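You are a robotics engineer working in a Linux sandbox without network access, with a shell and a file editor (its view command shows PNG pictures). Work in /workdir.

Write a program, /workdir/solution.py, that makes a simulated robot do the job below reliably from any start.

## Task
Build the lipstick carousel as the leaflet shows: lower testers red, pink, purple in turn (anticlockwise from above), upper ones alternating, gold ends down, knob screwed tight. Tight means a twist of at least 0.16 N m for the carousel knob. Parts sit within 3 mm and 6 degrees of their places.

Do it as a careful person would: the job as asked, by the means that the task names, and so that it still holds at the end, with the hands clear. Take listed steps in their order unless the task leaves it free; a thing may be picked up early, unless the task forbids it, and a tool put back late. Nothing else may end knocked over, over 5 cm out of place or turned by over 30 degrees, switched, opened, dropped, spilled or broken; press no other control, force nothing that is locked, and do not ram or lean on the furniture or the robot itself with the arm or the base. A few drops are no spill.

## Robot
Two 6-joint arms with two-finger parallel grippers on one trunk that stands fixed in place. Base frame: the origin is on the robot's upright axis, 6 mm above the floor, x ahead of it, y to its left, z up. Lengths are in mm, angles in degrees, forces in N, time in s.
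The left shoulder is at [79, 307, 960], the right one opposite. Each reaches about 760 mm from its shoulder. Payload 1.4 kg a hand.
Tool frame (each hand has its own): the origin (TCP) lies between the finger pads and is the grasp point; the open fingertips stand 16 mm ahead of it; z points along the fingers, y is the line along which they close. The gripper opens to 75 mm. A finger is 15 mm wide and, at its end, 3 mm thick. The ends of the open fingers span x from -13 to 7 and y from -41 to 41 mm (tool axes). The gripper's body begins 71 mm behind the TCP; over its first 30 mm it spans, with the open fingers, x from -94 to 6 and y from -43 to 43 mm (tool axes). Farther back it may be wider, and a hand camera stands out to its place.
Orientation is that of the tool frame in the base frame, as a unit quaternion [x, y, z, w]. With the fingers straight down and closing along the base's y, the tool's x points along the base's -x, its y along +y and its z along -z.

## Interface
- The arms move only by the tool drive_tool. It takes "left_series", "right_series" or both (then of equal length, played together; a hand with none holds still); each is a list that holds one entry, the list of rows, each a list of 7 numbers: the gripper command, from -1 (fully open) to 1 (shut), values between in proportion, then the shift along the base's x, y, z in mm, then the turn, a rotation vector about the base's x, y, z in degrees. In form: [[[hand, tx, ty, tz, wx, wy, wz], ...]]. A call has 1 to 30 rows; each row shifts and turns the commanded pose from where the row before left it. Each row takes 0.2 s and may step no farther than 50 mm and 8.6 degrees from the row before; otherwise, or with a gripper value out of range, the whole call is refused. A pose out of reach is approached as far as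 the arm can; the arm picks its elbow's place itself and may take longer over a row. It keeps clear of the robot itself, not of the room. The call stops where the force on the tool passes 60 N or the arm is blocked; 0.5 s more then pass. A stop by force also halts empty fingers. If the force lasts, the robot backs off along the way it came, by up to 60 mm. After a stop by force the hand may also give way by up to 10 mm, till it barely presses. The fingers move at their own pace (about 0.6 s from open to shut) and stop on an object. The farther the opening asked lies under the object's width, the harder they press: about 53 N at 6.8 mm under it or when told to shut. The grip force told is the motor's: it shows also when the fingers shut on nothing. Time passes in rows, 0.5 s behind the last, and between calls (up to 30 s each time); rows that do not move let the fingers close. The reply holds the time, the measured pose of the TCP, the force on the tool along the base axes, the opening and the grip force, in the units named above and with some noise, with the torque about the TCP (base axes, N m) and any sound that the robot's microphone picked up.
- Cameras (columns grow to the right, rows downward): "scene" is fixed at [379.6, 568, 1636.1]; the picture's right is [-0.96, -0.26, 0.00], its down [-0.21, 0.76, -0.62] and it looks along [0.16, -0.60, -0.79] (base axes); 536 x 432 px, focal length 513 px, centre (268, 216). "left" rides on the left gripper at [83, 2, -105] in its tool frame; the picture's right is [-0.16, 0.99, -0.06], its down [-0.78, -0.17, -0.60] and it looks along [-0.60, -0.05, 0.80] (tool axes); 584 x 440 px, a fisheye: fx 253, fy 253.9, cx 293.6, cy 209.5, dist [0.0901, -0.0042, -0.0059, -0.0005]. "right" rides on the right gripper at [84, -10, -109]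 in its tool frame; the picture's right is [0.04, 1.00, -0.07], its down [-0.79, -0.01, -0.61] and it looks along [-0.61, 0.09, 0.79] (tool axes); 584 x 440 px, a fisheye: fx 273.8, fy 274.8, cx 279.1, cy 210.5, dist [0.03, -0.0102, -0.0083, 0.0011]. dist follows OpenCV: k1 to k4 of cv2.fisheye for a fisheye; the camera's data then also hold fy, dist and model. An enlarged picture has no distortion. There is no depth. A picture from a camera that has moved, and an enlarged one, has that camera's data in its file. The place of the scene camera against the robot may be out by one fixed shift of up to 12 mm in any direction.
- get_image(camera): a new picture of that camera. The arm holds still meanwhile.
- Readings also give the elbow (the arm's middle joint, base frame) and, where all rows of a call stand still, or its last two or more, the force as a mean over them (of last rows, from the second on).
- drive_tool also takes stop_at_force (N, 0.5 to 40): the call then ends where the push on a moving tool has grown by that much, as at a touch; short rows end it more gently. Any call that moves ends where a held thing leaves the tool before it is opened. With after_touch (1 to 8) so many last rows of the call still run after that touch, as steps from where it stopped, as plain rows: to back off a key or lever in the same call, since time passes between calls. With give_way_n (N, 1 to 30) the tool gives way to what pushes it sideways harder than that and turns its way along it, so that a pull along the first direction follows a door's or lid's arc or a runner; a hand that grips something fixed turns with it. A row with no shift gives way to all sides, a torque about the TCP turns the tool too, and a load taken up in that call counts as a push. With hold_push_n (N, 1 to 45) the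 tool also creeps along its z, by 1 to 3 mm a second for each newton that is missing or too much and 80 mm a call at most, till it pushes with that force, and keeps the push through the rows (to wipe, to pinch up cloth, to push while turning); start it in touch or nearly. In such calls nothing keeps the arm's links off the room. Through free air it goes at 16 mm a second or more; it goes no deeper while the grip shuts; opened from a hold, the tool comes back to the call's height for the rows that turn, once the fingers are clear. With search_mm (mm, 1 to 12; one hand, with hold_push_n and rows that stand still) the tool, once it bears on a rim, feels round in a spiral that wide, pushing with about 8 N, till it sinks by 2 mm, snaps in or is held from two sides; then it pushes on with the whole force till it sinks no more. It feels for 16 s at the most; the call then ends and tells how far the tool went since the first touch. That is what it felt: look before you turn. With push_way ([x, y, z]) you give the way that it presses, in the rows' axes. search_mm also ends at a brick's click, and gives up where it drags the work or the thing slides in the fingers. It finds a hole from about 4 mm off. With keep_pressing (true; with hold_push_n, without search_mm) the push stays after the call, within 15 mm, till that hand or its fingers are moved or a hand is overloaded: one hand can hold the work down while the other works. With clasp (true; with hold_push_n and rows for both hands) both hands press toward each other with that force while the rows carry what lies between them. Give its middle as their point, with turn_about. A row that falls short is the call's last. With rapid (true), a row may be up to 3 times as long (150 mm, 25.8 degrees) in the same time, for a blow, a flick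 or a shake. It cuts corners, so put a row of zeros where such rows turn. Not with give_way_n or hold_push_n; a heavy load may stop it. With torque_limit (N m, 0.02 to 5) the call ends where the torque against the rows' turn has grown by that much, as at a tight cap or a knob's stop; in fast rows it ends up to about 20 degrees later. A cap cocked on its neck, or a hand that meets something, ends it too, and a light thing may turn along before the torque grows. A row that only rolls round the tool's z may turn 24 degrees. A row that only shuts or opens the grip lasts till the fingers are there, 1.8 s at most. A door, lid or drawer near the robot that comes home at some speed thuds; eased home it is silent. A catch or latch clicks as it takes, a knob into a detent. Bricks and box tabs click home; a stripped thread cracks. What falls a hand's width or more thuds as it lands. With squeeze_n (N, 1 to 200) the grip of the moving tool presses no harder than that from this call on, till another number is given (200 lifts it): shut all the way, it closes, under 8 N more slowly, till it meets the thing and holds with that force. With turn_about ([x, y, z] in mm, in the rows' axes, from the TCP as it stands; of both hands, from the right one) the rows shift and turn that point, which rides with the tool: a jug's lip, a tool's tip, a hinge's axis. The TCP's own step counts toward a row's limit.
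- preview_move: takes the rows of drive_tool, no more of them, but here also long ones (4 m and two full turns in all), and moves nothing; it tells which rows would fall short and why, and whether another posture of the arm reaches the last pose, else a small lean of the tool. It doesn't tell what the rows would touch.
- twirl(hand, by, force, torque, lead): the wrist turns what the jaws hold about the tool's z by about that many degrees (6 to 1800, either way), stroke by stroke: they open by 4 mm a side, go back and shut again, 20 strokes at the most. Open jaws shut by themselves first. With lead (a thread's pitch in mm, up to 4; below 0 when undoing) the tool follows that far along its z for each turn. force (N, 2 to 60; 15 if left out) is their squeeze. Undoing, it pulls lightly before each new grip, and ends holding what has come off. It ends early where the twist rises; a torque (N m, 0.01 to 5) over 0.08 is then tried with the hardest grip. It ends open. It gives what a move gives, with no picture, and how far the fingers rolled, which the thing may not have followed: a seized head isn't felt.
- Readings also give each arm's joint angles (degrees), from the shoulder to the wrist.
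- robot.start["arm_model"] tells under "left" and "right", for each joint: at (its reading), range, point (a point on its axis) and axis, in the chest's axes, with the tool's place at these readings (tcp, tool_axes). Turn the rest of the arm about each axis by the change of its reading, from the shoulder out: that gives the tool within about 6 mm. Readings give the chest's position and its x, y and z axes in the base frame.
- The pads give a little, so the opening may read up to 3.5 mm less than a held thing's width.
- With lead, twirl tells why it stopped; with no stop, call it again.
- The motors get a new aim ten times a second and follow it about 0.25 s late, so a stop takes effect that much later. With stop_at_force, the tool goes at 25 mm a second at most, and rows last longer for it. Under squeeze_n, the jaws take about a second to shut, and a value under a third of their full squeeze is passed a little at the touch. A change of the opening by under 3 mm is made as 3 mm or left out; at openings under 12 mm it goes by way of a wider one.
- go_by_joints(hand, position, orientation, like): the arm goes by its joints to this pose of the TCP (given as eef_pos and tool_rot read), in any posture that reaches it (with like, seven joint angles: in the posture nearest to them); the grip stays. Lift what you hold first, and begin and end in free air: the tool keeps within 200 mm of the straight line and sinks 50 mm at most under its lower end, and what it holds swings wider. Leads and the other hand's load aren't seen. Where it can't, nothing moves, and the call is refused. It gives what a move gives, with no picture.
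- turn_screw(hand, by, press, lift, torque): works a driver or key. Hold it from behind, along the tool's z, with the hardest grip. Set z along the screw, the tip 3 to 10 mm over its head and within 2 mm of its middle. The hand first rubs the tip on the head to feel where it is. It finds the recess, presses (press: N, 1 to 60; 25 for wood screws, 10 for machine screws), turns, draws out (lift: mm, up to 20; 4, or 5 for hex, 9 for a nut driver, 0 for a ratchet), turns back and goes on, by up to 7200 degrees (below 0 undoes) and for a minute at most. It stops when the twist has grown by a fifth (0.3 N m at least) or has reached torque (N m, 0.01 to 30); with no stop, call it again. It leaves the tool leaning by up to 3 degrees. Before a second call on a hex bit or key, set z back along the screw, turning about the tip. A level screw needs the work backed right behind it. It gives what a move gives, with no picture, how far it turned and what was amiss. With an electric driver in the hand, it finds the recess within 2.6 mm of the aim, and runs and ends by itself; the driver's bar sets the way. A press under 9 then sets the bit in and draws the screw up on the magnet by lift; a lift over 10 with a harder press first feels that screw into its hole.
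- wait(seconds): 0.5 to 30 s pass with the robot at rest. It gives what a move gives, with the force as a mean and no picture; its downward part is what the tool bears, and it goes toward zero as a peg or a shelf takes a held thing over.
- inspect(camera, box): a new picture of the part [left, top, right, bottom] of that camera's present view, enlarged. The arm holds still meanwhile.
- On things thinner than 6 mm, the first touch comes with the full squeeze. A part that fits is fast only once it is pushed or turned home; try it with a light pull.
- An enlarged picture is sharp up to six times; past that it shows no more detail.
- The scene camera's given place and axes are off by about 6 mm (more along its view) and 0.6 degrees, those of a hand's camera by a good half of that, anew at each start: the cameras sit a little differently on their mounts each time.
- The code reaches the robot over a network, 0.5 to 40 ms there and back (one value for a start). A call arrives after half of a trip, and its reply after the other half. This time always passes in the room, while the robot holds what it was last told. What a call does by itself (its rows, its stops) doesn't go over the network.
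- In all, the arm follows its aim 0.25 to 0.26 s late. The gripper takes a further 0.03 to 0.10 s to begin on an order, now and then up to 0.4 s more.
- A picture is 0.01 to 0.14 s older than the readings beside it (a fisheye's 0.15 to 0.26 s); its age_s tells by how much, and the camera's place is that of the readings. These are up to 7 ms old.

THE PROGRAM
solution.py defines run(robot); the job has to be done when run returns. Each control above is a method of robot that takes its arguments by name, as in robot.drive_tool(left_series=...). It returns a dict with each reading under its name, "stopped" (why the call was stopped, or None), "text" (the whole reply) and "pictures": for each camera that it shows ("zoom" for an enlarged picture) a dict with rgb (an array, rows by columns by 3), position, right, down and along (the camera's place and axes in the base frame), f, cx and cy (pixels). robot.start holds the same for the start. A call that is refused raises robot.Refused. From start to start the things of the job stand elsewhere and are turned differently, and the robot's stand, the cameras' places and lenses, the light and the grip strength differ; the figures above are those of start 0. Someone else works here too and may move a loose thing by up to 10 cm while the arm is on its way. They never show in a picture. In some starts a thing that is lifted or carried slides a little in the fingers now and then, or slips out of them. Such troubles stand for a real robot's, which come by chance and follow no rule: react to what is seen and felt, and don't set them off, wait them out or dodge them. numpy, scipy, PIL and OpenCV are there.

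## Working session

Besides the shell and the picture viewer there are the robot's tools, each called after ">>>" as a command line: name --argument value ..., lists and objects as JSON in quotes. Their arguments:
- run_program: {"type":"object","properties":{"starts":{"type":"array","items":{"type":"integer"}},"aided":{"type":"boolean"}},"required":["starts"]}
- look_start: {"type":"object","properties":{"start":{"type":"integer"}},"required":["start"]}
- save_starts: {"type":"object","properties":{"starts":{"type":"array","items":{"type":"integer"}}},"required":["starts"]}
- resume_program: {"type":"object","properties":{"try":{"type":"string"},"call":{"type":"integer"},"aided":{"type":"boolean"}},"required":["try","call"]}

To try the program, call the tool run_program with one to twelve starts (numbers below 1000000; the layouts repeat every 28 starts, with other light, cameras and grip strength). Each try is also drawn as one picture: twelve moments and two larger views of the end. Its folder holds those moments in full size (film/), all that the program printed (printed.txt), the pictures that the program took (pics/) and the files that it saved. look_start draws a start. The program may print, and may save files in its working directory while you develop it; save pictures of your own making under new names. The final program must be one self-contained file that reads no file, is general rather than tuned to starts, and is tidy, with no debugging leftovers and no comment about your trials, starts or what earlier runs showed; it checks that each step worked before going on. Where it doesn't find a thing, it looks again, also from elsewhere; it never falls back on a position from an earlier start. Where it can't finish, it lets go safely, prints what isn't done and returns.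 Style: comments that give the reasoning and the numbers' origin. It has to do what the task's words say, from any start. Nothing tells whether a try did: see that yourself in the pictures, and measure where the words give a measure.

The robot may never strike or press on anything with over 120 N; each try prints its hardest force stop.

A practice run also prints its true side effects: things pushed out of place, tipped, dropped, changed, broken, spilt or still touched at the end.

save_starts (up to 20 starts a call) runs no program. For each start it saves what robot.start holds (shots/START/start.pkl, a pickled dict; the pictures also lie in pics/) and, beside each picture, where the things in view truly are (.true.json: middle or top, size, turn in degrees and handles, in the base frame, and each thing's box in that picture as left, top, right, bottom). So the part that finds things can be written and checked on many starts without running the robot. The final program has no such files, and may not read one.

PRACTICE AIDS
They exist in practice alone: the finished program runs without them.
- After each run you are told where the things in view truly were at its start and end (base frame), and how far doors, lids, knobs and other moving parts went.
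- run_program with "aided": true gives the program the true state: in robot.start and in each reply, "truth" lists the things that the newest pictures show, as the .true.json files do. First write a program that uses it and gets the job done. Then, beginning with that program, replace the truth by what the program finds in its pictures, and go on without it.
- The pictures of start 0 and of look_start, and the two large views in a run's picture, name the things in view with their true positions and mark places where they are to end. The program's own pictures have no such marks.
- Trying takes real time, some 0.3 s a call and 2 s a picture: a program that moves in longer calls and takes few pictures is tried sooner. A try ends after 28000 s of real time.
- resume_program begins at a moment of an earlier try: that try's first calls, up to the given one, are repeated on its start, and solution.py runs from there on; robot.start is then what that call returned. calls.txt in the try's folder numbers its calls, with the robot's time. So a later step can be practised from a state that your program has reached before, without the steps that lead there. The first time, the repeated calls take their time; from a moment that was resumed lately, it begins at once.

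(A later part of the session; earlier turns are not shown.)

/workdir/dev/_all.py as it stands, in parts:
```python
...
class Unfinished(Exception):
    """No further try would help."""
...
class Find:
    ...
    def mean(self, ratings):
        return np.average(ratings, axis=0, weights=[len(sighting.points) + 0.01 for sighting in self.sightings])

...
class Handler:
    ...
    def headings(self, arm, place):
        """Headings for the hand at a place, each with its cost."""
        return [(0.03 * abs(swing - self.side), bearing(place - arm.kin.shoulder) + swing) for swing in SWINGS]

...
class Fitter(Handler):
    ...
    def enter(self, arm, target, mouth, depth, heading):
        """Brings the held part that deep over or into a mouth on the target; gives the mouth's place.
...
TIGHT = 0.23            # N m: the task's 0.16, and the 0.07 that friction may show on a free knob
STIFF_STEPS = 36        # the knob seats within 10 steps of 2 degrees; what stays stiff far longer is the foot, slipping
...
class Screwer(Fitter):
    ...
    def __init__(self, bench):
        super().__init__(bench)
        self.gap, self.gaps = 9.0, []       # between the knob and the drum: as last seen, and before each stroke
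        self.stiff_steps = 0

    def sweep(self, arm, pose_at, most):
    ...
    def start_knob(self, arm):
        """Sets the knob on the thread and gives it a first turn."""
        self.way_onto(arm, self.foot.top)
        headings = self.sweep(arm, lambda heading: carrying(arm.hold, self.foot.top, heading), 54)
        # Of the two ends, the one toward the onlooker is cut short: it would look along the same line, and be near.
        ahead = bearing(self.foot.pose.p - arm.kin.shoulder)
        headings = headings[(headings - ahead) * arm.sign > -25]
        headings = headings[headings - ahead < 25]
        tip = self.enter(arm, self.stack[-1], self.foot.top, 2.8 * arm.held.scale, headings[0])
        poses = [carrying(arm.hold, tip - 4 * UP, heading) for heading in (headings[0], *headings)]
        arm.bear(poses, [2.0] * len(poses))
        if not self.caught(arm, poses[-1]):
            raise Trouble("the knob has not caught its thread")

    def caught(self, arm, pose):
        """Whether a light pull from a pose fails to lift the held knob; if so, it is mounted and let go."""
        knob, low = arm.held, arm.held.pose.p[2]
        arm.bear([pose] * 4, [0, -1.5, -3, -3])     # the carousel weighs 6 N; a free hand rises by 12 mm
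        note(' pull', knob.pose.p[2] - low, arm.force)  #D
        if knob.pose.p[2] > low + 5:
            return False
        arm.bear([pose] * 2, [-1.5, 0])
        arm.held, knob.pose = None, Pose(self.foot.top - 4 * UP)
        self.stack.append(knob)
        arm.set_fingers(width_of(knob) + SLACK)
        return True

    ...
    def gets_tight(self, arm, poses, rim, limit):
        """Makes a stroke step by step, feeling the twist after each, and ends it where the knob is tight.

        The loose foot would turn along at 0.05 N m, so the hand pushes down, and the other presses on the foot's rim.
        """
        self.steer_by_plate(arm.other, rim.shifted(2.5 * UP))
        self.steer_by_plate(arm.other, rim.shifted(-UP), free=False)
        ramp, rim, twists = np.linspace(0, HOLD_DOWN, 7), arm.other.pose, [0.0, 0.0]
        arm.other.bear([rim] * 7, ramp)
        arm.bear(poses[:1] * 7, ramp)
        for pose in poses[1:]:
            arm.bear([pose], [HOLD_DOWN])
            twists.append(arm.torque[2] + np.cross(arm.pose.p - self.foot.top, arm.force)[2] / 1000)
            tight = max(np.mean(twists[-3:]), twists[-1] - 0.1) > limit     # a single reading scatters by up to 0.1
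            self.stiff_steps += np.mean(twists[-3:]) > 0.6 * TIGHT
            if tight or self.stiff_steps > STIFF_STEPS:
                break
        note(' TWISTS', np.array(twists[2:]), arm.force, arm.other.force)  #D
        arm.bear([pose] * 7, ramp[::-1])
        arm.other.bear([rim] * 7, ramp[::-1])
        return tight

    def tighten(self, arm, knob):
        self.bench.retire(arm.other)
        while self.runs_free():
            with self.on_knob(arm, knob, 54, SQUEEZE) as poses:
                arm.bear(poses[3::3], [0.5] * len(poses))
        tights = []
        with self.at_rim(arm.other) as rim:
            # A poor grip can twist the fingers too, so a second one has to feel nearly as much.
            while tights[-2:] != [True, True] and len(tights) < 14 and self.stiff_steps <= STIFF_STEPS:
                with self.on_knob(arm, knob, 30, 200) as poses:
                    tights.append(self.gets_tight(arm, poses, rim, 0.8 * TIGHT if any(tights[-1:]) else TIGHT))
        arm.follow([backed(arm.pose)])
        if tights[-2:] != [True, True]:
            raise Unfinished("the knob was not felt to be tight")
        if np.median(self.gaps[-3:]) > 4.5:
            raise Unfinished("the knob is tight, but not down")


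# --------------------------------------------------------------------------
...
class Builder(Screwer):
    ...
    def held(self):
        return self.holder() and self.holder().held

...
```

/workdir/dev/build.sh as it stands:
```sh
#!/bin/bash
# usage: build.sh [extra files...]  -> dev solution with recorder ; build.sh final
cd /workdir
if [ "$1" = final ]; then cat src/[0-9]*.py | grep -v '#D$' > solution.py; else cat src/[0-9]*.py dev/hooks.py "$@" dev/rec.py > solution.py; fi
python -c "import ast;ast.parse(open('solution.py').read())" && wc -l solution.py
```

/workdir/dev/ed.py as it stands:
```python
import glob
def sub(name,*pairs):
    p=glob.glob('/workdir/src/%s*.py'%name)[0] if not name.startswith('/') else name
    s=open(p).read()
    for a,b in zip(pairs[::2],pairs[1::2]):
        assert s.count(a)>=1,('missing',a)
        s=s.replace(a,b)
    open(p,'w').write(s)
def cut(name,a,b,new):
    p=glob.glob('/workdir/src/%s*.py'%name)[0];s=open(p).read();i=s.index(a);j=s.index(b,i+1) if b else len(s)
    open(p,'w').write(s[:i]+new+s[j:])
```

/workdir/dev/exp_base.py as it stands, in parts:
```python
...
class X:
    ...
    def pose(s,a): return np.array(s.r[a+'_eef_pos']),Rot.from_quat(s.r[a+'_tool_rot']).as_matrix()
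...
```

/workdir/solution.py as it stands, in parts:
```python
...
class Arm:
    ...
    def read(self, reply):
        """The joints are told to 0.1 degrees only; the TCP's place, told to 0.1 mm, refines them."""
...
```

>>> run_program --starts '[112,120,121,122,123,124,125,127]'

```text
start 112: the program ran to its end; ended at 1197 s after 873 calls; force stops 0; side effects: none; picture: runs/036_start112/film.png
truly, at the start (base frame, mm): carousel foot middle [533.0, -36.0, 845.0], turned -87.0 degrees; thrust ring middle [674.0, -44.0, 739.0], turned -90.0 degrees; thrust ring middle [703.0, 241.0, 739.0], turned -109.0 degrees; large carousel plate middle [478.0, 149.0, 753.0], turned -77.0 degrees; spacer tube middle [457.0, 265.0, 760.0], turned -95.0 degrees; small carousel plate middle [627.0, 168.0, 753.0], turned -82.0 degrees; sign drum middle [635.0, -180.0, 758.0], turned -122.0 degrees; red lipstick tester middle [410.0, -289.0, 774.0], turned 86.0 degrees; pink lipstick tester middle [466.0, -258.0, 774.0], turned -71.0 degrees; purple lipstick tester middle [441.0, -164.0, 774.0], turned 49.0 degrees; red lipstick tester middle [487.0, -175.0, 774.0], turned -133.0 degrees; pink lipstick tester middle [431.0, -205.0, 774.0], turned -39.0 degrees; purple lipstick tester middle [445.0, -342.0, 774.0], turned -148.0 degrees; orange lipstick tester middle [476.0, -217.0, 774.0], turned -49.0 degrees; brown lipstick tester middle [420.0, -247.0, 774.0], turned 110.0 degrees; orange lipstick tester middle [399.0, -330.0, 774.0], turned 44.0 degrees
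truly, at the end (base frame, mm): carousel foot middle [543.0, -32.0, 845.0], turned -88.0 degrees; thrust ring middle [543.0, -32.0, 854.0], turned -105.0 degrees; thrust ring middle [543.0, -32.0, 757.0], turned -137.0 degrees; large carousel plate middle [544.0, -32.0, 780.0], turned -139.0 degrees; spacer tube middle [543.0, -32.0, 824.0], turned -119.0 degrees; small carousel plate middle [543.0, -32.0, 877.0], turned 117.0 degrees; sign drum middle [543.0, -32.0, 919.0], turned -107.0 degrees; red lipstick tester middle [494.0, -14.0, 802.0], turned 60.0 degrees; pink lipstick tester middle [504.0, -66.0, 802.0], turned -48.0 degrees; purple lipstick tester middle [553.0, -84.0, 802.0], turned 142.0 degrees; red lipstick tester middle [594.0, -50.0, 802.0], turned 49.0 degrees; pink lipstick tester middle [584.0, 2.0, 802.0], turned -150.0 degrees; purple lipstick tester middle [534.0, 20.0, 802.0], turned 114.0 degrees; orange lipstick tester middle [503.0, -19.0, 898.0], turned -27.0 degrees; brown lipstick tester middle [558.0, 8.0, 898.0], turned -7.0 degrees; orange lipstick tester middle [584.0, -46.0, 898.0], turned -142.0 degrees
real 2628 cpu 115 MB 363

start 120: the program ran to its end; ended at 1181 s after 902 calls; force stops 0; side effects: none; picture: runs/036_start120/film.png
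truly, at the start (base frame, mm): carousel foot middle [521.0, -36.0, 850.0], turned -109.0 degrees; thrust ring middle [682.0, -48.0, 747.0], turned -91.0 degrees; thrust ring middle [696.0, 271.0, 747.0], turned -83.0 degrees; large carousel plate middle [634.0, 140.0, 761.0], turned -88.0 degrees; spacer tube middle [521.0, 255.0, 768.0], turned -114.0 degrees; small carousel plate middle [480.0, 117.0, 761.0], turned -87.0 degrees; sign drum middle [621.0, -253.0, 766.0], turned -108.0 degrees; red lipstick tester middle [434.0, -348.0, 781.0], turned 135.0 degrees; pink lipstick tester middle [489.0, -321.0, 781.0], turned -72.0 degrees; purple lipstick tester middle [469.0, -229.0, 781.0], turned 36.0 degrees; red lipstick tester middle [513.0, -242.0, 781.0], turned 100.0 degrees; pink lipstick tester middle [457.0, -269.0, 781.0], turned 40.0 degrees; purple lipstick tester middle [466.0, -401.0, 781.0], turned 10.0 degrees; orange lipstick tester middle [501.0, -281.0, 781.0], turned 49.0 degrees; brown lipstick tester middle [446.0, -308.0, 781.0], turned 127.0 degrees; orange lipstick tester middle [422.0, -388.0, 781.0], turned -164.0 degrees
truly, at the end (base frame, mm): carousel foot middle [521.0, -36.0, 850.0], turned -110.0 degrees; thrust ring middle [520.0, -36.0, 859.0], turned -99.0 degrees; thrust ring middle [520.0, -36.0, 765.0], turned -117.0 degrees; large carousel plate middle [521.0, -36.0, 787.0], turned 124.0 degrees; spacer tube middle [521.0, -36.0, 830.0], turned -145.0 degrees; small carousel plate middle [521.0, -36.0, 881.0], turned 126.0 degrees; sign drum middle [521.0, -36.0, 922.0], turned -84.0 degrees; red lipstick tester middle [494.0, 7.0, 808.0], turned 52.0 degrees; pink lipstick tester middle [471.0, -40.0, 808.0],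 turned -45.0 degrees; purple lipstick tester middle [545.0, 10.0, 808.0], turned -68.0 degrees; red lipstick tester middle [550.0, -79.0, 808.0], turned -152.0 degrees; pink lipstick tester middle [573.0, -34.0, 808.0], turned -135.0 degrees; purple lipstick tester middle [498.0, -82.0, 808.0], turned 108.0 degrees; orange lipstick tester middle [480.0, -30.0, 902.0], turned 79.0 degrees; brown lipstick tester middle [528.0, 5.0, 902.0], turned 0.0 degrees; orange lipstick tester middle [562.0, -44.0, 902.0], turned 24.0 degrees
real 2709 cpu 121 MB 363

start 121: the program ran to its end; ended at 1203 s after 953 calls; force stops 0; side effects: none; picture: runs/036_start121/film.png
truly, at the start (base frame, mm): carousel foot middle [571.0, -7.0, 850.0], turned -98.0 degrees; thrust ring middle [739.0, 3.0, 741.0], turned -95.0 degrees; thrust ring middle [708.0, 306.0, 741.0], turned -83.0 degrees; large carousel plate middle [687.0, 204.0, 755.0], turned -67.0 degrees; spacer tube middle [583.0, 343.0, 763.0], turned -108.0 degrees; small carousel plate middle [523.0, 170.0, 755.0], turned -90.0 degrees; sign drum middle [615.0, -183.0, 761.0], turned -124.0 degrees; red lipstick tester middle [472.0, -292.0, 777.0], turned 75.0 degrees; pink lipstick tester middle [517.0, -246.0, 777.0], turned 167.0 degrees; purple lipstick tester middle [465.0, -161.0, 777.0], turned 125.0 degrees; red lipstick tester middle [512.0, -158.0, 777.0], turned 120.0 degrees; pink lipstick tester middle [467.0, -205.0, 777.0], turned 69.0 degrees; purple lipstick tester middle [522.0, -333.0, 777.0], turned -96.0 degrees; orange lipstick tester middle [515.0, -202.0, 777.0], turned -93.0 degrees; brown lipstick tester middle [469.0, -248.0, 777.0], turned -151.0 degrees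; orange lipstick tester middle [474.0, -335.0, 777.0], turned -106.0 degrees
truly, at the end (base frame, mm): carousel foot middle [571.0, -7.0, 850.0], turned -100.0 degrees; thrust ring middle [571.0, -7.0, 760.0], turned -90.0 degrees; thrust ring middle [571.0, -8.0, 859.0], turned -109.0 degrees; large carousel plate middle [571.0, -8.0, 783.0], turned -135.0 degrees; spacer tube middle [571.0, -8.0, 828.0], turned -145.0 degrees; small carousel plate middle [571.0, -8.0, 882.0], turned 116.0 degrees; sign drum middle [571.0, -8.0, 925.0], turned -109.0 degrees; red lipstick tester middle [520.0, 7.0, 805.0], turned 46.0 degrees; pink lipstick tester middle [533.0, -46.0, 805.0], turned 171.0 degrees; purple lipstick tester middle [558.0, 45.0, 805.0], turned 79.0 degrees; red lipstick tester middle [623.0, -23.0, 805.0], turned -79.0 degrees; pink lipstick tester middle [610.0, 30.0, 805.0], turned -34.0 degrees; purple lipstick tester middle [584.0, -60.0, 805.0], turned 21.0 degrees; orange lipstick tester middle [530.0, 6.0, 904.0], turned -73.0 degrees; brown lipstick tester middle [586.0, 33.0, 904.0], turned 81.0 degrees; orange lipstick tester middle [613.0, -23.0, 904.0], turned 82.0 degrees
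real 2386 cpu 122 MB 373

start 122: the program ran to its end; ended at 1289 s after 942 calls; force stops 0; side effects: none; picture: runs/036_start122/film.png
truly, at the start (base frame, mm): carousel foot middle [521.0, 14.0, 842.0], turned -89.0 degrees; thrust ring middle [715.0, 33.0, 737.0], turned -60.0 degrees; thrust ring middle [656.0, 328.0, 737.0], turned -89.0 degrees; large carousel plate middle [447.0, 184.0, 751.0], turned -99.0 degrees; spacer tube middle [507.0, 334.0, 758.0], turned -84.0 degrees; small carousel plate middle [598.0, 198.0, 751.0], turned -106.0 degrees; sign drum middle [665.0, -66.0, 756.0], turned -71.0 degrees; red lipstick tester middle [437.0, -285.0, 772.0], turned 111.0 degrees; pink lipstick tester middle [493.0, -255.0, 772.0], turned 63.0 degrees; purple lipstick tester middle [469.0, -161.0, 772.0], turned 11.0 degrees; red lipstick tester middle [515.0, -173.0, 772.0], turned -91.0 degrees; pink lipstick tester middle [459.0, -203.0, 772.0], turned 85.0 degrees; purple lipstick tester middle [471.0, -338.0, 772.0], turned 26.0 degrees; orange lipstick tester middle [504.0, -214.0, 772.0], turned 17.0 degrees; brown lipstick tester middle [448.0, -244.0, 772.0], turned 32.0 degrees; orange lipstick tester middle [426.0, -326.0, 772.0], turned 155.0 degrees
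truly, at the end (base frame, mm): carousel foot middle [521.0, 14.0, 842.0], turned -89.0 degrees; thrust ring middle [521.0, 13.0, 851.0], turned -115.0 degrees; large carousel plate middle [522.0, 13.0, 778.0], turned 121.0 degrees; spacer tube middle [522.0, 13.0, 821.0], turned -95.0 degrees; small carousel plate middle [522.0, 13.0, 874.0], turned 148.0 degrees; sign drum middle [522.0, 13.0, 915.0], turned -49.0 degrees; red lipstick tester middle [495.0, 58.0, 799.0], turned 13.0 degrees; pink lipstick tester middle [470.0, 12.0, 799.0], turned 95.0 degrees; purple lipstick tester middle [496.0, -33.0, 799.0], turned 88.0 degrees; red lipstick tester middle [549.0, -32.0, 799.0], turned 12.0 degrees; pink lipstick tester middle [575.0, 14.0, 799.0], turned -92.0 degrees; purple lipstick tester middle [548.0, 59.0, 799.0], turned -70.0 degrees; orange lipstick tester middle [480.0, 4.0, 895.0], turned 43.0 degrees; brown lipstick tester middle [513.0, 55.0, 895.0], turned -21.0 degrees; orange lipstick tester middle [564.0, 22.0, 895.0], turned 46.0 degrees; brown lipstick tester middle [531.0, -28.0, 895.0], turned 22.0 degrees
Trouble: the spacer sticks on the post.
Trouble: the ring is not seen where it should be.
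Trouble: the left arm stopped: stopped in row 6 (left hand): the held thing left the tool; the commanded pose is now the measured one.
real 2429 cpu 148 MB 376

start 123: the program ran to its end; ended at 1407 s after 1190 calls; force stops 0; side effects: none; picture: runs/036_start123/film.png
truly, at the start (base frame, mm): carousel foot middle [508.0, -3.0, 838.0], turned -91.0 degrees; thrust ring middle [633.0, 90.0, 740.0], turned -107.0 degrees; thrust ring middle [555.0, 376.0, 740.0], turned -130.0 degrees; large carousel plate middle [469.0, 203.0, 753.0], turned -90.0 degrees; spacer tube middle [425.0, 301.0, 759.0], turned -91.0 degrees; small carousel plate middle [634.0, 193.0, 753.0], turned -78.0 degrees; sign drum middle [662.0, -103.0, 758.0], turned -105.0 degrees; red lipstick tester middle [435.0, -284.0, 773.0], turned -52.0 degrees; pink lipstick tester middle [480.0, -246.0, 773.0], turned -70.0 degrees; purple lipstick tester middle [440.0, -165.0, 773.0], turned 39.0 degrees; red lipstick tester middle [484.0, -167.0, 773.0], turned 26.0 degrees; pink lipstick tester middle [439.0, -205.0, 773.0], turned -145.0 degrees; purple lipstick tester middle [477.0, -325.0, 773.0], turned 21.0 degrees; orange lipstick tester middle [482.0, -207.0, 773.0], turned 88.0 degrees; brown lipstick tester middle [437.0, -244.0, 773.0], turned -157.0 degrees; orange lipstick tester middle [433.0, -323.0, 773.0], turned 9.0 degrees
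truly, at the end (base frame, mm): carousel foot middle [508.0, -4.0, 838.0], turned -92.0 degrees; thrust ring middle [508.0, -4.0, 847.0], turned -100.0 degrees; large carousel plate middle [508.0, -4.0, 778.0], turned 121.0 degrees; spacer tube middle [507.0, -4.0, 819.0], turned -99.0 degrees; small carousel plate middle [507.0, -4.0, 868.0], turned 116.0 degrees; sign drum middle [508.0, -4.0, 906.0], turned -89.0 degrees; red lipstick tester middle [483.0, 38.0, 798.0], turned -156.0 degrees; pink lipstick tester middle [458.0, -5.0, 798.0], turned -49.0 degrees; purple lipstick tester middle [532.0, 38.0, 798.0], turned -71.0 degrees; red lipstick tester middle [532.0, -46.0, 798.0], turned 118.0 degrees; pink lipstick tester middle [557.0, -5.0, 798.0], turned 21.0 degrees; purple lipstick tester middle [483.0, -47.0, 798.0], turned 113.0 degrees; orange lipstick tester middle [470.0, 8.0, 888.0], turned 112.0 degrees; orange lipstick tester middle [544.0, -17.0, 888.0], turned -166.0 degrees; brown lipstick tester middle [494.0, -42.0, 888.0], turned -89.0 degrees; carousel knob middle [508.0, -4.0, 940.0], turned -48.0 degrees
Trouble: the knob would not go in.
Trouble: the knob would not go in.
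Trouble: the knob would not go in.
real 3344 cpu 202 MB 381

start 124: the program ran to its end; ended at 1391 s after 1065 calls; force stops 0; side effects: none; picture: runs/036_start124/film.png
truly, at the start (base frame, mm): carousel foot middle [515.0, -53.0, 845.0], turned -111.0 degrees; thrust ring middle [652.0, 44.0, 735.0], turned -104.0 degrees; thrust ring middle [701.0, 306.0, 735.0], turned -123.0 degrees; large carousel plate middle [497.0, 118.0, 749.0], turned -116.0 degrees; spacer tube middle [581.0, 286.0, 757.0], turned -93.0 degrees; small carousel plate middle [657.0, 157.0, 749.0], turned -96.0 degrees; sign drum middle [639.0, -219.0, 755.0], turned -119.0 degrees; red lipstick tester middle [458.0, -301.0, 772.0], turned -45.0 degrees; pink lipstick tester middle [514.0, -267.0, 772.0], turned 71.0 degrees; purple lipstick tester middle [484.0, -170.0, 772.0], turned -35.0 degrees; red lipstick tester middle [531.0, -180.0, 772.0], turned -57.0 degrees; pink lipstick tester middle [475.0, -214.0, 772.0], turned -97.0 degrees; purple lipstick tester middle [497.0, -354.0, 772.0], turned -38.0 degrees; orange lipstick tester middle [523.0, -223.0, 772.0], turned 65.0 degrees; brown lipstick tester middle [466.0, -257.0, 772.0], turned 29.0 degrees; orange lipstick tester middle [449.0, -345.0, 772.0], turned 29.0 degrees
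truly, at the end (base frame, mm): carousel foot middle [514.0, -53.0, 845.0], turned -112.0 degrees; thrust ring middle [515.0, -53.0, 855.0], turned -88.0 degrees; large carousel plate middle [515.0, -53.0, 778.0], turned 109.0 degrees; spacer tube middle [515.0, -53.0, 823.0], turned -124.0 degrees; small carousel plate middle [515.0, -53.0, 878.0], turned 152.0 degrees; sign drum middle [515.0, -53.0, 922.0], turned -74.0 degrees; red lipstick tester middle [497.0, -2.0, 800.0], turned -144.0 degrees; pink lipstick tester middle [461.0, -44.0, 800.0], turned 99.0 degrees; purple lipstick tester middle [479.0, -95.0, 800.0], turned 79.0 degrees; red lipstick tester middle [533.0, -106.0, 800.0], turned 44.0 degrees; purple lipstick tester middle [552.0, -12.0, 800.0], turned -127.0 degrees; orange lipstick tester middle [473.0, -66.0, 901.0], turned 85.0 degrees; brown lipstick tester middle [502.0, -10.0, 901.0], turned -43.0 degrees; orange lipstick tester middle [558.0, -40.0, 901.0], turned -100.0 degrees; brown lipstick tester middle [528.0, -95.0, 901.0], turned 141.0 degrees; carousel knob middle [514.0, -53.0, 960.0], turned 23.0 degrees
Trouble: the left arm stopped: stopped in row 6 (left hand): the held thing left the tool; the commanded pose is now the measured one.
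Trouble: the left arm stopped: stopped in row 7 (left hand): the held thing left the tool; the commanded pose is now the measured one.
Trouble: the small plate has turned.
real 2989 cpu 151 MB 379

start 125: the program ran to its end; ended at 1276 s after 973 calls; force stops 0; side effects: none; picture: runs/036_start125/film.png
truly, at the start (base frame, mm): carousel foot middle [499.0, -53.0, 844.0], turned -96.0 degrees; thrust ring middle [682.0, 42.0, 746.0], turned -75.0 degrees; thrust ring middle [668.0, 305.0, 746.0], turned -70.0 degrees; large carousel plate middle [661.0, 169.0, 759.0], turned -65.0 degrees; spacer tube middle [477.0, 298.0, 766.0], turned -119.0 degrees; small carousel plate middle [488.0, 159.0, 759.0], turned -104.0 degrees; sign drum middle [699.0, -87.0, 764.0], turned -127.0 degrees; red lipstick tester middle [464.0, -323.0, 779.0], turned 45.0 degrees; pink lipstick tester middle [515.0, -293.0, 779.0], turned 123.0 degrees; purple lipstick tester middle [489.0, -207.0, 779.0], turned -36.0 degrees; red lipstick tester middle [532.0, -216.0, 779.0], turned -79.0 degrees; pink lipstick tester middle [481.0, -246.0, 779.0], turned 169.0 degrees; purple lipstick tester middle [498.0, -371.0, 779.0], turned 89.0 degrees; orange lipstick tester middle [523.0, -255.0, 779.0], turned -146.0 degrees; brown lipstick tester middle [472.0, -284.0, 779.0], turned -149.0 degrees; orange lipstick tester middle [455.0, -361.0, 779.0], turned 44.0 degrees
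truly, at the end (base frame, mm): carousel foot middle [501.0, -52.0, 844.0], turned -97.0 degrees; thrust ring middle [501.0, -52.0, 852.0], turned -91.0 degrees; thrust ring middle [501.0, -52.0, 763.0], turned -102.0 degrees; large carousel plate middle [501.0, -52.0, 784.0], turned 94.0 degrees; spacer tube middle [501.0, -52.0, 825.0], turned -158.0 degrees; small carousel plate middle [501.0, -51.0, 874.0], turned 166.0 degrees; sign drum middle [501.0, -51.0, 912.0], turned -150.0 degrees; red lipstick tester middle [499.0, -3.0, 804.0], turned -80.0 degrees; pink lipstick tester middle [458.0, -30.0, 804.0], turned 147.0 degrees; purple lipstick tester middle [542.0, -25.0, 804.0], turned -163.0 degrees; red lipstick tester middle [504.0, -101.0, 804.0], turned 21.0 degrees; pink lipstick tester middle [545.0, -75.0, 804.0], turned -28.0 degrees; purple lipstick tester middle [460.0, -79.0, 804.0], turned 110.0 degrees; orange lipstick tester middle [468.0, -72.0, 893.0], turned -123.0 degrees; brown lipstick tester middle [481.0, -17.0, 893.0], turned 156.0 degrees; orange lipstick tester middle [536.0, -31.0, 893.0], turned -46.0 degrees
Trouble: the left arm stopped: stopped in row 7 (left hand): the held thing left the tool; the commanded pose is now the measured one.
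real 2926 cpu 138 MB 378

start 127: the program ran to its end; ended at 1202 s after 889 calls; force stops 0; side effects: none; picture: runs/036_start127/film.png
truly, at the start (base frame, mm): carousel foot middle [499.0, 31.0, 858.0], turned -78.0 degrees; thrust ring middle [692.0, 51.0, 751.0], turned -91.0 degrees; thrust ring middle [606.0, 388.0, 751.0], turned -91.0 degrees; large carousel plate middle [463.0, 202.0, 765.0], turned -96.0 degrees; spacer tube middle [491.0, 369.0, 772.0], turned -103.0 degrees; small carousel plate middle [641.0, 283.0, 765.0], turned -80.0 degrees; sign drum middle [678.0, -98.0, 770.0], turned -84.0 degrees; red lipstick tester middle [433.0, -217.0, 786.0], turned 58.0 degrees; pink lipstick tester middle [490.0, -188.0, 786.0], turned 16.0 degrees; purple lipstick tester middle [469.0, -93.0, 786.0], turned -160.0 degrees; red lipstick tester middle [514.0, -106.0, 786.0], turned -44.0 degrees; pink lipstick tester middle [457.0, -134.0, 786.0], turned -77.0 degrees; purple lipstick tester middle [466.0, -271.0, 786.0], turned 174.0 degrees; orange lipstick tester middle [502.0, -147.0, 786.0], turned 17.0 degrees; brown lipstick tester middle [445.0, -175.0, 786.0], turned -109.0 degrees; orange lipstick tester middle [421.0, -258.0, 786.0], turned -41.0 degrees
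truly, at the end (base frame, mm): carousel foot middle [500.0, 31.0, 858.0], turned -79.0 degrees; thrust ring middle [500.0, 30.0, 866.0], turned -96.0 degrees; thrust ring middle [501.0, 32.0, 769.0], turned -79.0 degrees; large carousel plate middle [501.0, 31.0, 792.0], turned 119.0 degrees; spacer tube middle [500.0, 31.0, 836.0], turned -143.0 degrees; small carousel plate middle [501.0, 31.0, 889.0], turned 160.0 degrees; sign drum middle [501.0, 31.0, 931.0], turned -42.0 degrees; red lipstick tester middle [476.0, 78.0, 814.0], turned -50.0 degrees; pink lipstick tester middle [448.0, 31.0, 814.0], turned 42.0 degrees; purple lipstick tester middle [473.0, -15.0, 814.0], turned -94.0 degrees; red lipstick tester middle [527.0, -17.0, 814.0], turned 39.0 degrees; pink lipstick tester middle [555.0, 29.0, 814.0], turned 108.0 degrees; purple lipstick tester middle [529.0, 76.0, 814.0], turned 84.0 degrees; orange lipstick tester middle [462.0, 12.0, 911.0], turned 35.0 degrees; brown lipstick tester middle [483.0, 70.0, 911.0], turned 171.0 degrees; orange lipstick tester middle [540.0, 48.0, 911.0], turned -167.0 degrees
real 2723 cpu 127 MB 380
```

```bash
cd /workdir; for s in 112 120 121 122 123 124 125 127; do echo == $s $(grep -c STROKE runs/036_start$s/log.txt) $(grep STROKE runs/036_start$s/log.txt | tail -3 | awk '{print $3}') $(grep TWISTS runs/036_start$s/log.txt | tail -2 | sed -E 's/.*TWISTS \[([^]]*)\].*/\1/' | awk '{s="";for(i=(NF>5?NF-4:1);i<=NF;i++)s=s" "$i; print "["s"]"}'); done; for s in 122 124 125; do echo == $s; grep -v -E "find |meas |candidate|CHECKP| STOP" runs/036_start$s/log.txt | grep -B5 -E "TROUBLE.*(left the tool|not seen)" | cut -c1-150; done
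```

```text
== 112 24 2.29 2.08 2.00 [ 0.14 0.13 0.03 0.09 0.55] [ 0.68]
== 120 25 2.42 2.23 2.18 [ 0.10 0.11 0.09 0.11 0.47] [ 0.49]
== 121 21 0.19 1.85 1.56 [ 0.09 0.15 0.08 0.32 0.63] [ 0.45]
== 122 19 2.42 2.22 2.06 [ 0.12 0.19 0.14 0.14 0.50] [ 0.24 0.29]
== 123 25 1.95 1.78 1.59 [ 0.19 0.20 0.14 0.13 0.41] [ 0.46]
== 124 23 2.38 2.17 2.21 [ 0.10 0.25 0.47] [ 0.68]
== 125 23 2.25 2.02 1.95 [ 0.08 0.20 0.24 0.20 0.26] [ 0.30]
== 127 21 2.28 2.05 1.92 [ 0.20 0.20 0.19 0.26 0.30] [ 0.22 0.28 0.27]
== 122
363:   move left 24 <[513.3  14.9 847. ] h-7.9 t57.9> miss [-0.23 0.23 -0.15 0.13 -0.32 -0.03] F [-0.20 0.40 -1.90] op 21.70
363:  above seat [-0.39 -0.68 1.73]
365:   move left 4 <[476.5  20.2 872.4] h-7.8 t58.5> miss [-0.00 0.21 -0.26 0.60 -0.24 0.23] F [0.00 0.00 0.20] op 35.70
367: plan ring [655.56 327.75 732.77] 5.72 left <[648.3 327.4 749.3] h2.7 t52.0>
369:   move left 20 <[612.3 323.5 778. ] h2.3 t52.3> miss [0.06 0.28 -0.55 0.59 0.14 0.11] F [-1.30 0.80 0.80] op 47.50
370: TROUBLE the ring is not seen where it should be
--
459:   move left 1 <[592.1 198.9 771.8] h-11.1 t45.6> miss [0.00 0.18 -0.04 -0.15 -0.05 -0.00] F [0.10 0.00 0.70] op 42.20
460:  grip miss [0.01 -0.43 -0.86]
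461:  gripped 27.70 28.00
462:   move left 6 <[586.4 201.  796.7] h-11.3 t44.3> miss [0.03 -0.01 -0.26 -1.25 0.09 0.08] F [0.40 -0.40 -1.50] op 27.70
462: put small plate (-31.81 0 0)
463: TROUBLE the left arm stopped: stopped in row 6 (left hand): the held thing left the tool; the commanded pose is now the measured one
== 124
77:   move left 1 <[488.5 121.2 768.7] h-22.6 t59.2> miss [0.00 0.25 0.09 -0.56 -0.24 -0.10] F [-0.10 0.00 -0.10] op 43.10
78:  grip miss [-0.19 -0.47 -0.31]
79:  gripped 29.30 29.21
80:   move left 6 <[482.8 124.6 789.8] h-22.7 t57.4> miss [0.13 -0.32 -0.21 -1.73 0.05 0.07] F [1.00 0.90 -2.60] op 29.30
80: put large plate (-37.63 0 0)
81: TROUBLE the left arm stopped: stopped in row 6 (left hand): the held thing left the tool; the commanded pose is now the measured one
--
428:   move left 1 <[652.1 158.3 773. ] h-13.2 t46.1> miss [-0.11 0.19 0.03 0.17 -0.11 -0.10] F [-0.60 0.00 0.70] op 43.50
429:  grip miss [-1.76 -0.01 -3.31]
430:   move left 2 <[650.9 158.7 770.8] h-13.2 t45.7> miss [-0.04 0.10 -0.01 0.05 -0.02 0.00] F [-0.40 -0.60 0.20] op 43.50
431:  grip miss [-0.50 -0.05 -1.06]
432:  gripped 28.80 29.21
433: TROUBLE the left arm stopped: stopped in row 7 (left hand): the held thing left the tool; the commanded pose is now the measured one
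== 125
79: plan large plate [661.48 170.70 742.27] 4.72 left <[652.4 174.  777.6] h-20.1 t62.0>
81:   move left 17 <[614.7 186.1 800.5] h-20.4 t62.4> miss [-0.06 0.22 -0.26 0.38 0.31 -0.25] F [0.00 -0.30 0.70] op 41.70
83:   move left 5 <[651.3 173.3 778. ] h-20.5 t62.3> miss [0.04 -0.07 0.15 0.19 0.41 0.04] F [-2.30 0.40 0.30] op 41.70
84:  grip miss [0.40 1.10 -1.71]
85:  gripped 25.50 25.95
86: TROUBLE the left arm stopped: stopped in row 7 (left hand): the held thing left the tool; the commanded pose is now the measured one
```

```bash
cd /workdir && grep -E "put knob|TROUBLE|set down|gripped| held" runs/036_start123/log.txt | tail -42 | head -16 | cut -c1-150;  awk '/put knob/{f=1} f' runs/036_start123/log.txt | grep -E " enter| move|TROUBLE" | head -44 | cut -c1-150
```

```text
429:  gripped 17.20 17.55
465:  gripped 17.00 17.55
505:  gripped 16.90 17.55
534:  gripped 40.80 41.07
562:  gripped 27.30 28.00
563: put knob (33.54 0 0)
654: TROUBLE the knob would not go in
659: held knob 0.85 [0.17 0.21 -0.21 0.38 -0.01 0.30] None
659: put knob (57.76 0 0)
750: TROUBLE the knob would not go in
754: held knob 0.87 [0.04 0.09 -0.03 0.19 0.17 0.01] None
754: put knob (9.69 0 0)
845: TROUBLE the knob would not go in
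850: held knob 0.88 [0.54 0.59 -0.24 0.55 -0.69 -0.00] None
850: set down knob <[ 576.7 -300.4  759.7] h0.0 t32.9> 3
908:  gripped 27.30 28.00
564:   move right 25 <[501.9  -9.4 973.9] h57.6 t44.5> miss [0.14 0.43 -0.84 -0.26 0.33 -0.01] F [-1.20 -1.10 0.50] op 27.30
566:  enter [4.03 -1.84 -12.30] lean 1.40
567:   move right 2 <[504.4  -8.4 964.3] h57.4 t44.9> miss [0.21 -0.05 0.09 -0.46 0.29 -0.12] F [-0.50 0.40 0.00] op 27.30
569:  enter [1.64 -0.23 -2.44] lean 0.59
570:   move right 1 <[505.1  -7.3 964.4] h57.5 t45.3> miss [0.13 0.04 -0.12 0.08 0.01 -0.10] F [0.10 -1.60 -1.50] op 27.30
572:  enter [0.17 0.09 -2.60] lean 0.54
573:   move right 3 <[505.3  -7.3 959.1] h57.5 t44.6> miss [-0.04 0.02 0.31 -0.30 -0.00 0.00] F [-1.20 0.20 -0.90] op 27.40
575:  enter [-0.11 -0.14 2.43] lean 0.43
576:   move right 2 <[505.3  -7.3 958.9] h57.5 t44.5> miss [0.00 0.25 0.15 -0.09 0.11 0.00] F [-1.90 -0.60 0.20] op 27.40
578:  enter [-0.03 0.15 2.44] lean 0.47
579:   move right 2 <[505.4  -7.3 959. ] h57.5 t44.5> miss [-0.00 0.31 0.04 0.04 0.03 -0.00] F [-2.20 -0.30 0.30] op 27.40
581:  enter [-0.04 0.17 2.44] lean 0.36
582:   move right 2 <[505.4  -7.3 959. ] h57.5 t44.4> miss [-0.02 0.20 0.29 -0.21 0.02 -0.00] F [-1.90 -0.70 1.30] op 27.40
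584:  enter [0.14 0.14 2.42] lean 0.22
585:   move right 3 <[505.4  -7.2 960.3] h57.5 t44.4> miss [0.05 -0.70 0.25 -0.20 0.01 -0.00] F [0.10 -0.20 -0.50] op 27.40
587:  enter [0.19 0.15 2.45] lean 0.29
588:   move right 3 <[505.6  -7.5 960.5] h57.4 t44.4> miss [0.07 -0.70 -0.00 0.06 -0.12 0.00] F [1.30 1.10 -3.10] op 27.40
590:  enter [0.13 0.09 2.47] lean 0.32
591:   move right 3 <[505.7  -7.7 960.5] h57.3 t44.3> miss [-0.03 -0.72 0.00 0.06 -0.09 -0.10] F [0.90 1.40 -2.80] op 27.40
593:  enter [0.12 0.11 2.46] lean 0.33
594:   move right 3 <[506.   -7.  976.6] h57.3 t46.0> miss [0.02 0.83 0.36 -0.05 0.09 0.00] F [1.80 1.50 -0.70] op 27.40
596:  enter [-1.30 0.38 -14.20] lean 1.91
597:   move right 3 <[506.2  -7.  970.4] h57.3 t44.9> miss [-0.02 0.49 -0.18 0.46 0.04 -0.28] F [-0.50 -0.20 -0.20] op 27.40
599:  enter [-0.99 0.47 -8.37] lean 0.81
600:   move right 1 <[505.9  -7.  967.7] h57.5 t44.4> miss [0.04 0.08 0.23 -0.04 0.14 -0.16] F [0.50 0.30 -1.30] op 27.40
602:  enter [-0.54 0.43 -5.77] lean 0.24
603:   move right 3 <[505.2  -7.7 962.9] h57.5 t43.7> miss [0.06 0.28 -0.04 -0.05 -0.05 0.09] F [0.90 0.50 0.20] op 27.40
605:  enter [0.22 -0.22 -1.13] lean 0.47
606:   move right 3 <[505.8  -7.4 959.5] h57.4 t43.4> miss [0.04 0.22 0.23 -0.10 0.07 -0.09] F [-2.50 -1.30 1.00] op 27.40
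608:  enter [-0.00 0.17 2.46] lean 0.37
609:   move right 2 <[505.9  -7.3 959.9] h57.5 t43.1> miss [0.04 0.05 0.68 -0.65 0.04 0.09] F [0.30 1.90 0.10] op 27.40
611:  enter [-0.17 -0.23 2.42] lean 0.59
612:   move right 2 <[505.8  -7.4 959.4] h57.4 t42.8> miss [-0.04 0.09 0.41 -0.39 0.13 -0.09] F [-0.70 -0.80 -1.50] op 27.40
614:  enter [-0.08 -0.18 2.43] lean 0.56
615:   move right 2 <[506.   -7.3 959.6] h57.5 t42.7> miss [0.03 0.12 0.45 -0.37 0.15 0.09] F [-1.70 -0.50 -2.20] op 27.40
617:  enter [0.18 0.22 2.46] lean 0.31
618:   move right 3 <[506.7  -6.8 971.7] h57.5 t43.8> miss [-0.08 0.30 0.54 -0.20 -0.01 0.00] F [0.30 0.70 0.20] op 27.40
620:  enter [-1.20 0.71 -9.11] lean 1.66
621:   move right 2 <[505.9  -7.5 967.8] h57.5 t42.2> miss [0.01 0.13 0.12 -0.21 -0.09 0.09] F [-1.20 -0.20 -1.00] op 27.40
623:  enter [0.53 1.08 -5.71] lean 0.53
624:   move right 3 <[505.8  -6.7 961.3] h57.7 t41.8> miss [0.01 0.08 -0.11 0.21 -0.02 0.00] F [0.20 -1.10 -0.60] op 27.40
626:  enter [0.18 0.21 0.95] lean 0.24
627:   move right 2 <[505.7  -6.5 959.4] h57.8 t41.5> miss [0.09 0.11 0.39 -0.39 0.08 0.10] F [-2.40 -1.00 0.10] op 27.40
629:  enter [0.15 0.22 2.47] lean 0.30
```

```bash
cd /workdir && for d in runs/028_* runs/035_* runs/036_*; do echo -n "$(basename $d) sc $(grep calib $d/log.txt | tail -1 | awk '{print $(NF-1)}') "; awk '/put knob/{f=1} f' $d/log.txt | grep -E " enter| pull" | tail -4 | sed -E 's/^[0-9]+: +//; s/ lean.*//; s/pull ([^ ]*) .*/PULL \1/; s/enter //' | tr '\n' ' '; echo; done; awk -F: '$1>=370 && $1<=425' runs/036_start122/log.txt | grep -E "again|closer" | cut -c1-120
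```

```text
028_start103 sc 91.58 [-0.56 0.09 -4.89] [0.15 0.43 2.50] [0.13 0.31 2.57] PULL 2.03 
028_start106 sc 92.73 [-0.42 -0.27 -8.22] [0.15 -0.68 0.86] [0.66 0.07 4.05] PULL 1.19 
028_start108 sc 101.05 [0.22 -0.79 -2.41] [-0.34 -0.48 0.98] [0.48 -0.30 5.16] PULL 2.14 
028_start109 sc 96.21 [-0.86 0.44 -2.86] [-0.30 0.18 1.38] [0.22 -0.40 5.10] PULL 1.40 
028_start110 sc 94.68 [-0.88 0.81 -6.93] [0.75 -0.69 0.13] [0.19 0.74 3.35] PULL 1.37 
028_start111 sc 91.84 [-1.07 0.40 -0.05] [0.20 -0.39 1.97] [0.88 0.51 3.98] PULL 1.82 
028_start97 sc 92.69 [0.03 1.63 -3.30] [0.88 -0.58 -2.60] [0.07 -0.59 3.61] PULL 3.80 
028_start98 sc 94.77 [0.42 0.03 -2.82] [0.24 0.26 1.01] [-0.62 0.37 5.02] PULL 2.09 
035_start112 sc 101.04 
035_start113 sc 100.75 [-1.24 2.50 -10.91] [0.56 0.22 -2.57] [-0.39 -0.02 4.21] PULL 2.64 
035_start114 sc 91.74 [-0.69 -0.56 -6.34] [0.44 -0.76 -2.13] [-0.45 0.56 3.11] PULL 2.29 
035_start115 sc 100.86 [-1.52 1.24 -10.73] [-0.44 0.52 -1.89] [-0.49 -0.73 4.12] PULL 2.52 
035_start116 sc 105.83 [1.40 1.38 -3.66] [-0.11 0.37 -1.77] [0.35 0.07 3.14] PULL 1.95 
035_start117 sc 104.94 [0.25 0.45 -1.09] [-0.81 0.05 1.99] [-0.61 0.24 3.82] PULL 0.86 
035_start118 sc 94.93 [1.08 2.63 -1.34] [-0.73 0.55 -3.06] [-0.43 -0.07 4.08] PULL 3.09 
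035_start119 sc 95.22 [-1.34 -0.62 -13.38] [0.22 0.44 -3.22] [-0.15 -0.26 3.39] PULL 1.30 
036_start112 sc 101.20 [0.43 -1.33 -10.93] [0.59 1.10 -0.22] [-0.80 -0.13 3.66] PULL 1.29 
036_start120 sc 97.68 [1.33 -0.54 -2.73] [0.02 0.18 -2.83] [0.60 0.29 2.96] PULL 2.56 
036_start121 sc 102.51 [0.28 0.19 1.36] [0.74 0.49 1.95] [-0.13 0.45 5.53] PULL 2.81 
036_start122 sc 99.99 [-1.63 -0.39 -6.66] [0.77 0.22 1.94] [-0.16 -0.49 4.85] PULL 2.59 
036_start123 sc 93.34 [-0.96 -0.03 2.59] [-0.96 -0.00 2.59] [-0.92 0.10 2.65] PULL 2.36 
036_start124 sc 104.31 [-0.41 -0.26 -9.19] [0.75 0.06 -2.91] [0.29 -0.13 4.31] PULL 1.32 
036_start125 sc 92.68 [-0.21 -1.04 -15.08] [0.09 -0.72 -3.22] [0.19 -0.79 3.59] PULL 3.44 
036_start127 sc 101.32 [-0.81 1.94 -9.09] [-0.44 0.15 -1.15] [0.71 -0.10 5.20] PULL 1.99 
416: again ring ([682.75 273.55 737.41] [0.00 -0.00 1.00] None)
```

```bash
cd /workdir && cat > /tmp/e.py <<'P'
import sys; sys.path.insert(0,'dev')
from ed import *
sub('85','''        tip = self.enter(arm, self.stack[-1], self.foot.top, 2.8 * arm.held.scale, headings[0])
''','''        tip = self.enter(arm, self.stack[-1], self.foot.top, 2.0, headings[0])      # the thread takes from 2.4 mm on
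''','if knob.pose.p[2] > low + 5:','if knob.pose.p[2] > low + 6:',
'        self.stiff_steps = 0\n','        self.twist, self.stiff_steps = 0.0, 0\n',
'''            tight = max(np.mean(twists[-3:]), twists[-1] - 0.1) > limit     # a single reading scatters by up to 0.1
            self.stiff_steps += np.mean(twists[-3:]) > 0.6 * TIGHT
            if tight or self.stiff_steps > STIFF_STEPS:''','''            self.twist = max(np.mean(twists[-3:]), twists[-1] - 0.1)        # a single reading scatters by up to 0.1
            self.stiff_steps += self.twist > 0.6 * TIGHT
            if self.twist > limit or self.stiff_steps > STIFF_STEPS:''',
'        return tight\n','        return self.twist > limit\n',
'''            raise Unfinished("the knob is tight, but not down")
''','''            raise Unfinished("the knob is tight, but not down")
        print(f"The carousel is built; the knob sits {self.gap:.1f} mm over the drum and holds {self.twist:.2f} N m.")
''')
P
python /tmp/e.py; dev/build.sh; cat dev/x_drop.py; cat dev/rec.py | head -60
```

```text
2633 solution.py

_pick=Handler.pick;_done=set()
def _dropping(self,arm,part,grip):
    _pick(self,arm,part,grip)
    rng=np.random.default_rng(int(abs(part.pose.p[0])*1000))
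    if arm.held and id(part) not in _done:
        _done.add(id(part))
        if rng.random()>(0.4 if part.colour else 0.5): return
        way=unit((self.foot.pose.p-part.pose.p)*[1,1,0])
        up=rng.uniform(-12,35)
        arm.follow([arm.pose.shifted(up*UP+max(up,0)*0.4*way)])
        arm.grip=float(1-2*(width_of(part)+5)/75)
        arm.drive([arm.command.shifted(k*(8*UP+3*way)) for k in (1,2,3)])
        arm.set_fingers(0)
        note('DROP',part,up+30)
        raise Stopped('the held thing left the tool')
Handler.pick=_dropping
Screwer.tighten=lambda *a:None


# ---------------- development recorder (not in the final program) ----------------
import pickle as _pk, time as _tm, traceback as _tb
np.set_printoptions(precision=2, suppress=True, linewidth=170)
class _Rec:
    def __init__(s, robot):
        s._r = robot; s.start = robot.start; s.Refused = robot.Refused; s.n = 0; s.truth = None
        s.f = open('rec.pkl', 'wb'); _pk.dump(dict(robot.start), s.f); s.last = robot.start
    def __getattr__(s, name):
        fn = getattr(s._r, name)
        def call(**k):
            r = fn(**k); s.n += 1
            if name not in ('inspect','get_image'): s.last = r
            else: s.truth = r.get('truth')
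            if 'heard' in r['text']: note('HEARD', r['text'].split('heard')[1][:60].strip(), {k: v for k, v in r.items() if 'hear' in k or 'sound' in k})
            _pk.dump((name, k, dict(r)), s.f); s.f.flush()
            if s.f.tell() > 35e6: s.f = open('rec_%04d.pkl' % s.n, 'wb')
            return r
        return call
_run = run
def run(robot):
    global REC
    _LOG[0] = open('log.txt', 'w'); REC = _Rec(robot); t = _tm.time(); c = _tm.process_time()
    try: _run(REC)
    except Exception: note(_tb.format_exc()); print(_tb.format_exc().strip().split('\n')[-1])
    import resource; print('real %.0f cpu %.0f MB %d' % (_tm.time() - t, _tm.process_time() - c, resource.getrusage(0).ru_maxrss / 1000))
```

```bash
cd /workdir && dev/build.sh final && grep -n -E "note\(|show\(|check\(|checkpoint|truth\"|knob_truth|open\(|#D" solution.py; awk 'length>120' solution.py; python - <<'P'
import runpy,ast,builtins
g=runpy.run_path('/workdir/solution.py')
t=ast.parse(open('/workdir/solution.py').read())
st={n.id for n in ast.walk(t) if isinstance(n,ast.Name) and isinstance(n.ctx,ast.Store)}|{a.arg for a in ast.walk(t) if isinstance(a,ast.arg)}|{f.name for f in ast.walk(t) if isinstance(f,(ast.FunctionDef,ast.ExceptHandler))}
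print({n.id for n in ast.walk(t) if isinstance(n,ast.Name)}-st-set(g)-set(dir(builtins)))
P
cp solution.py final_v1.py
```

```text
2514 solution.py
set()
```

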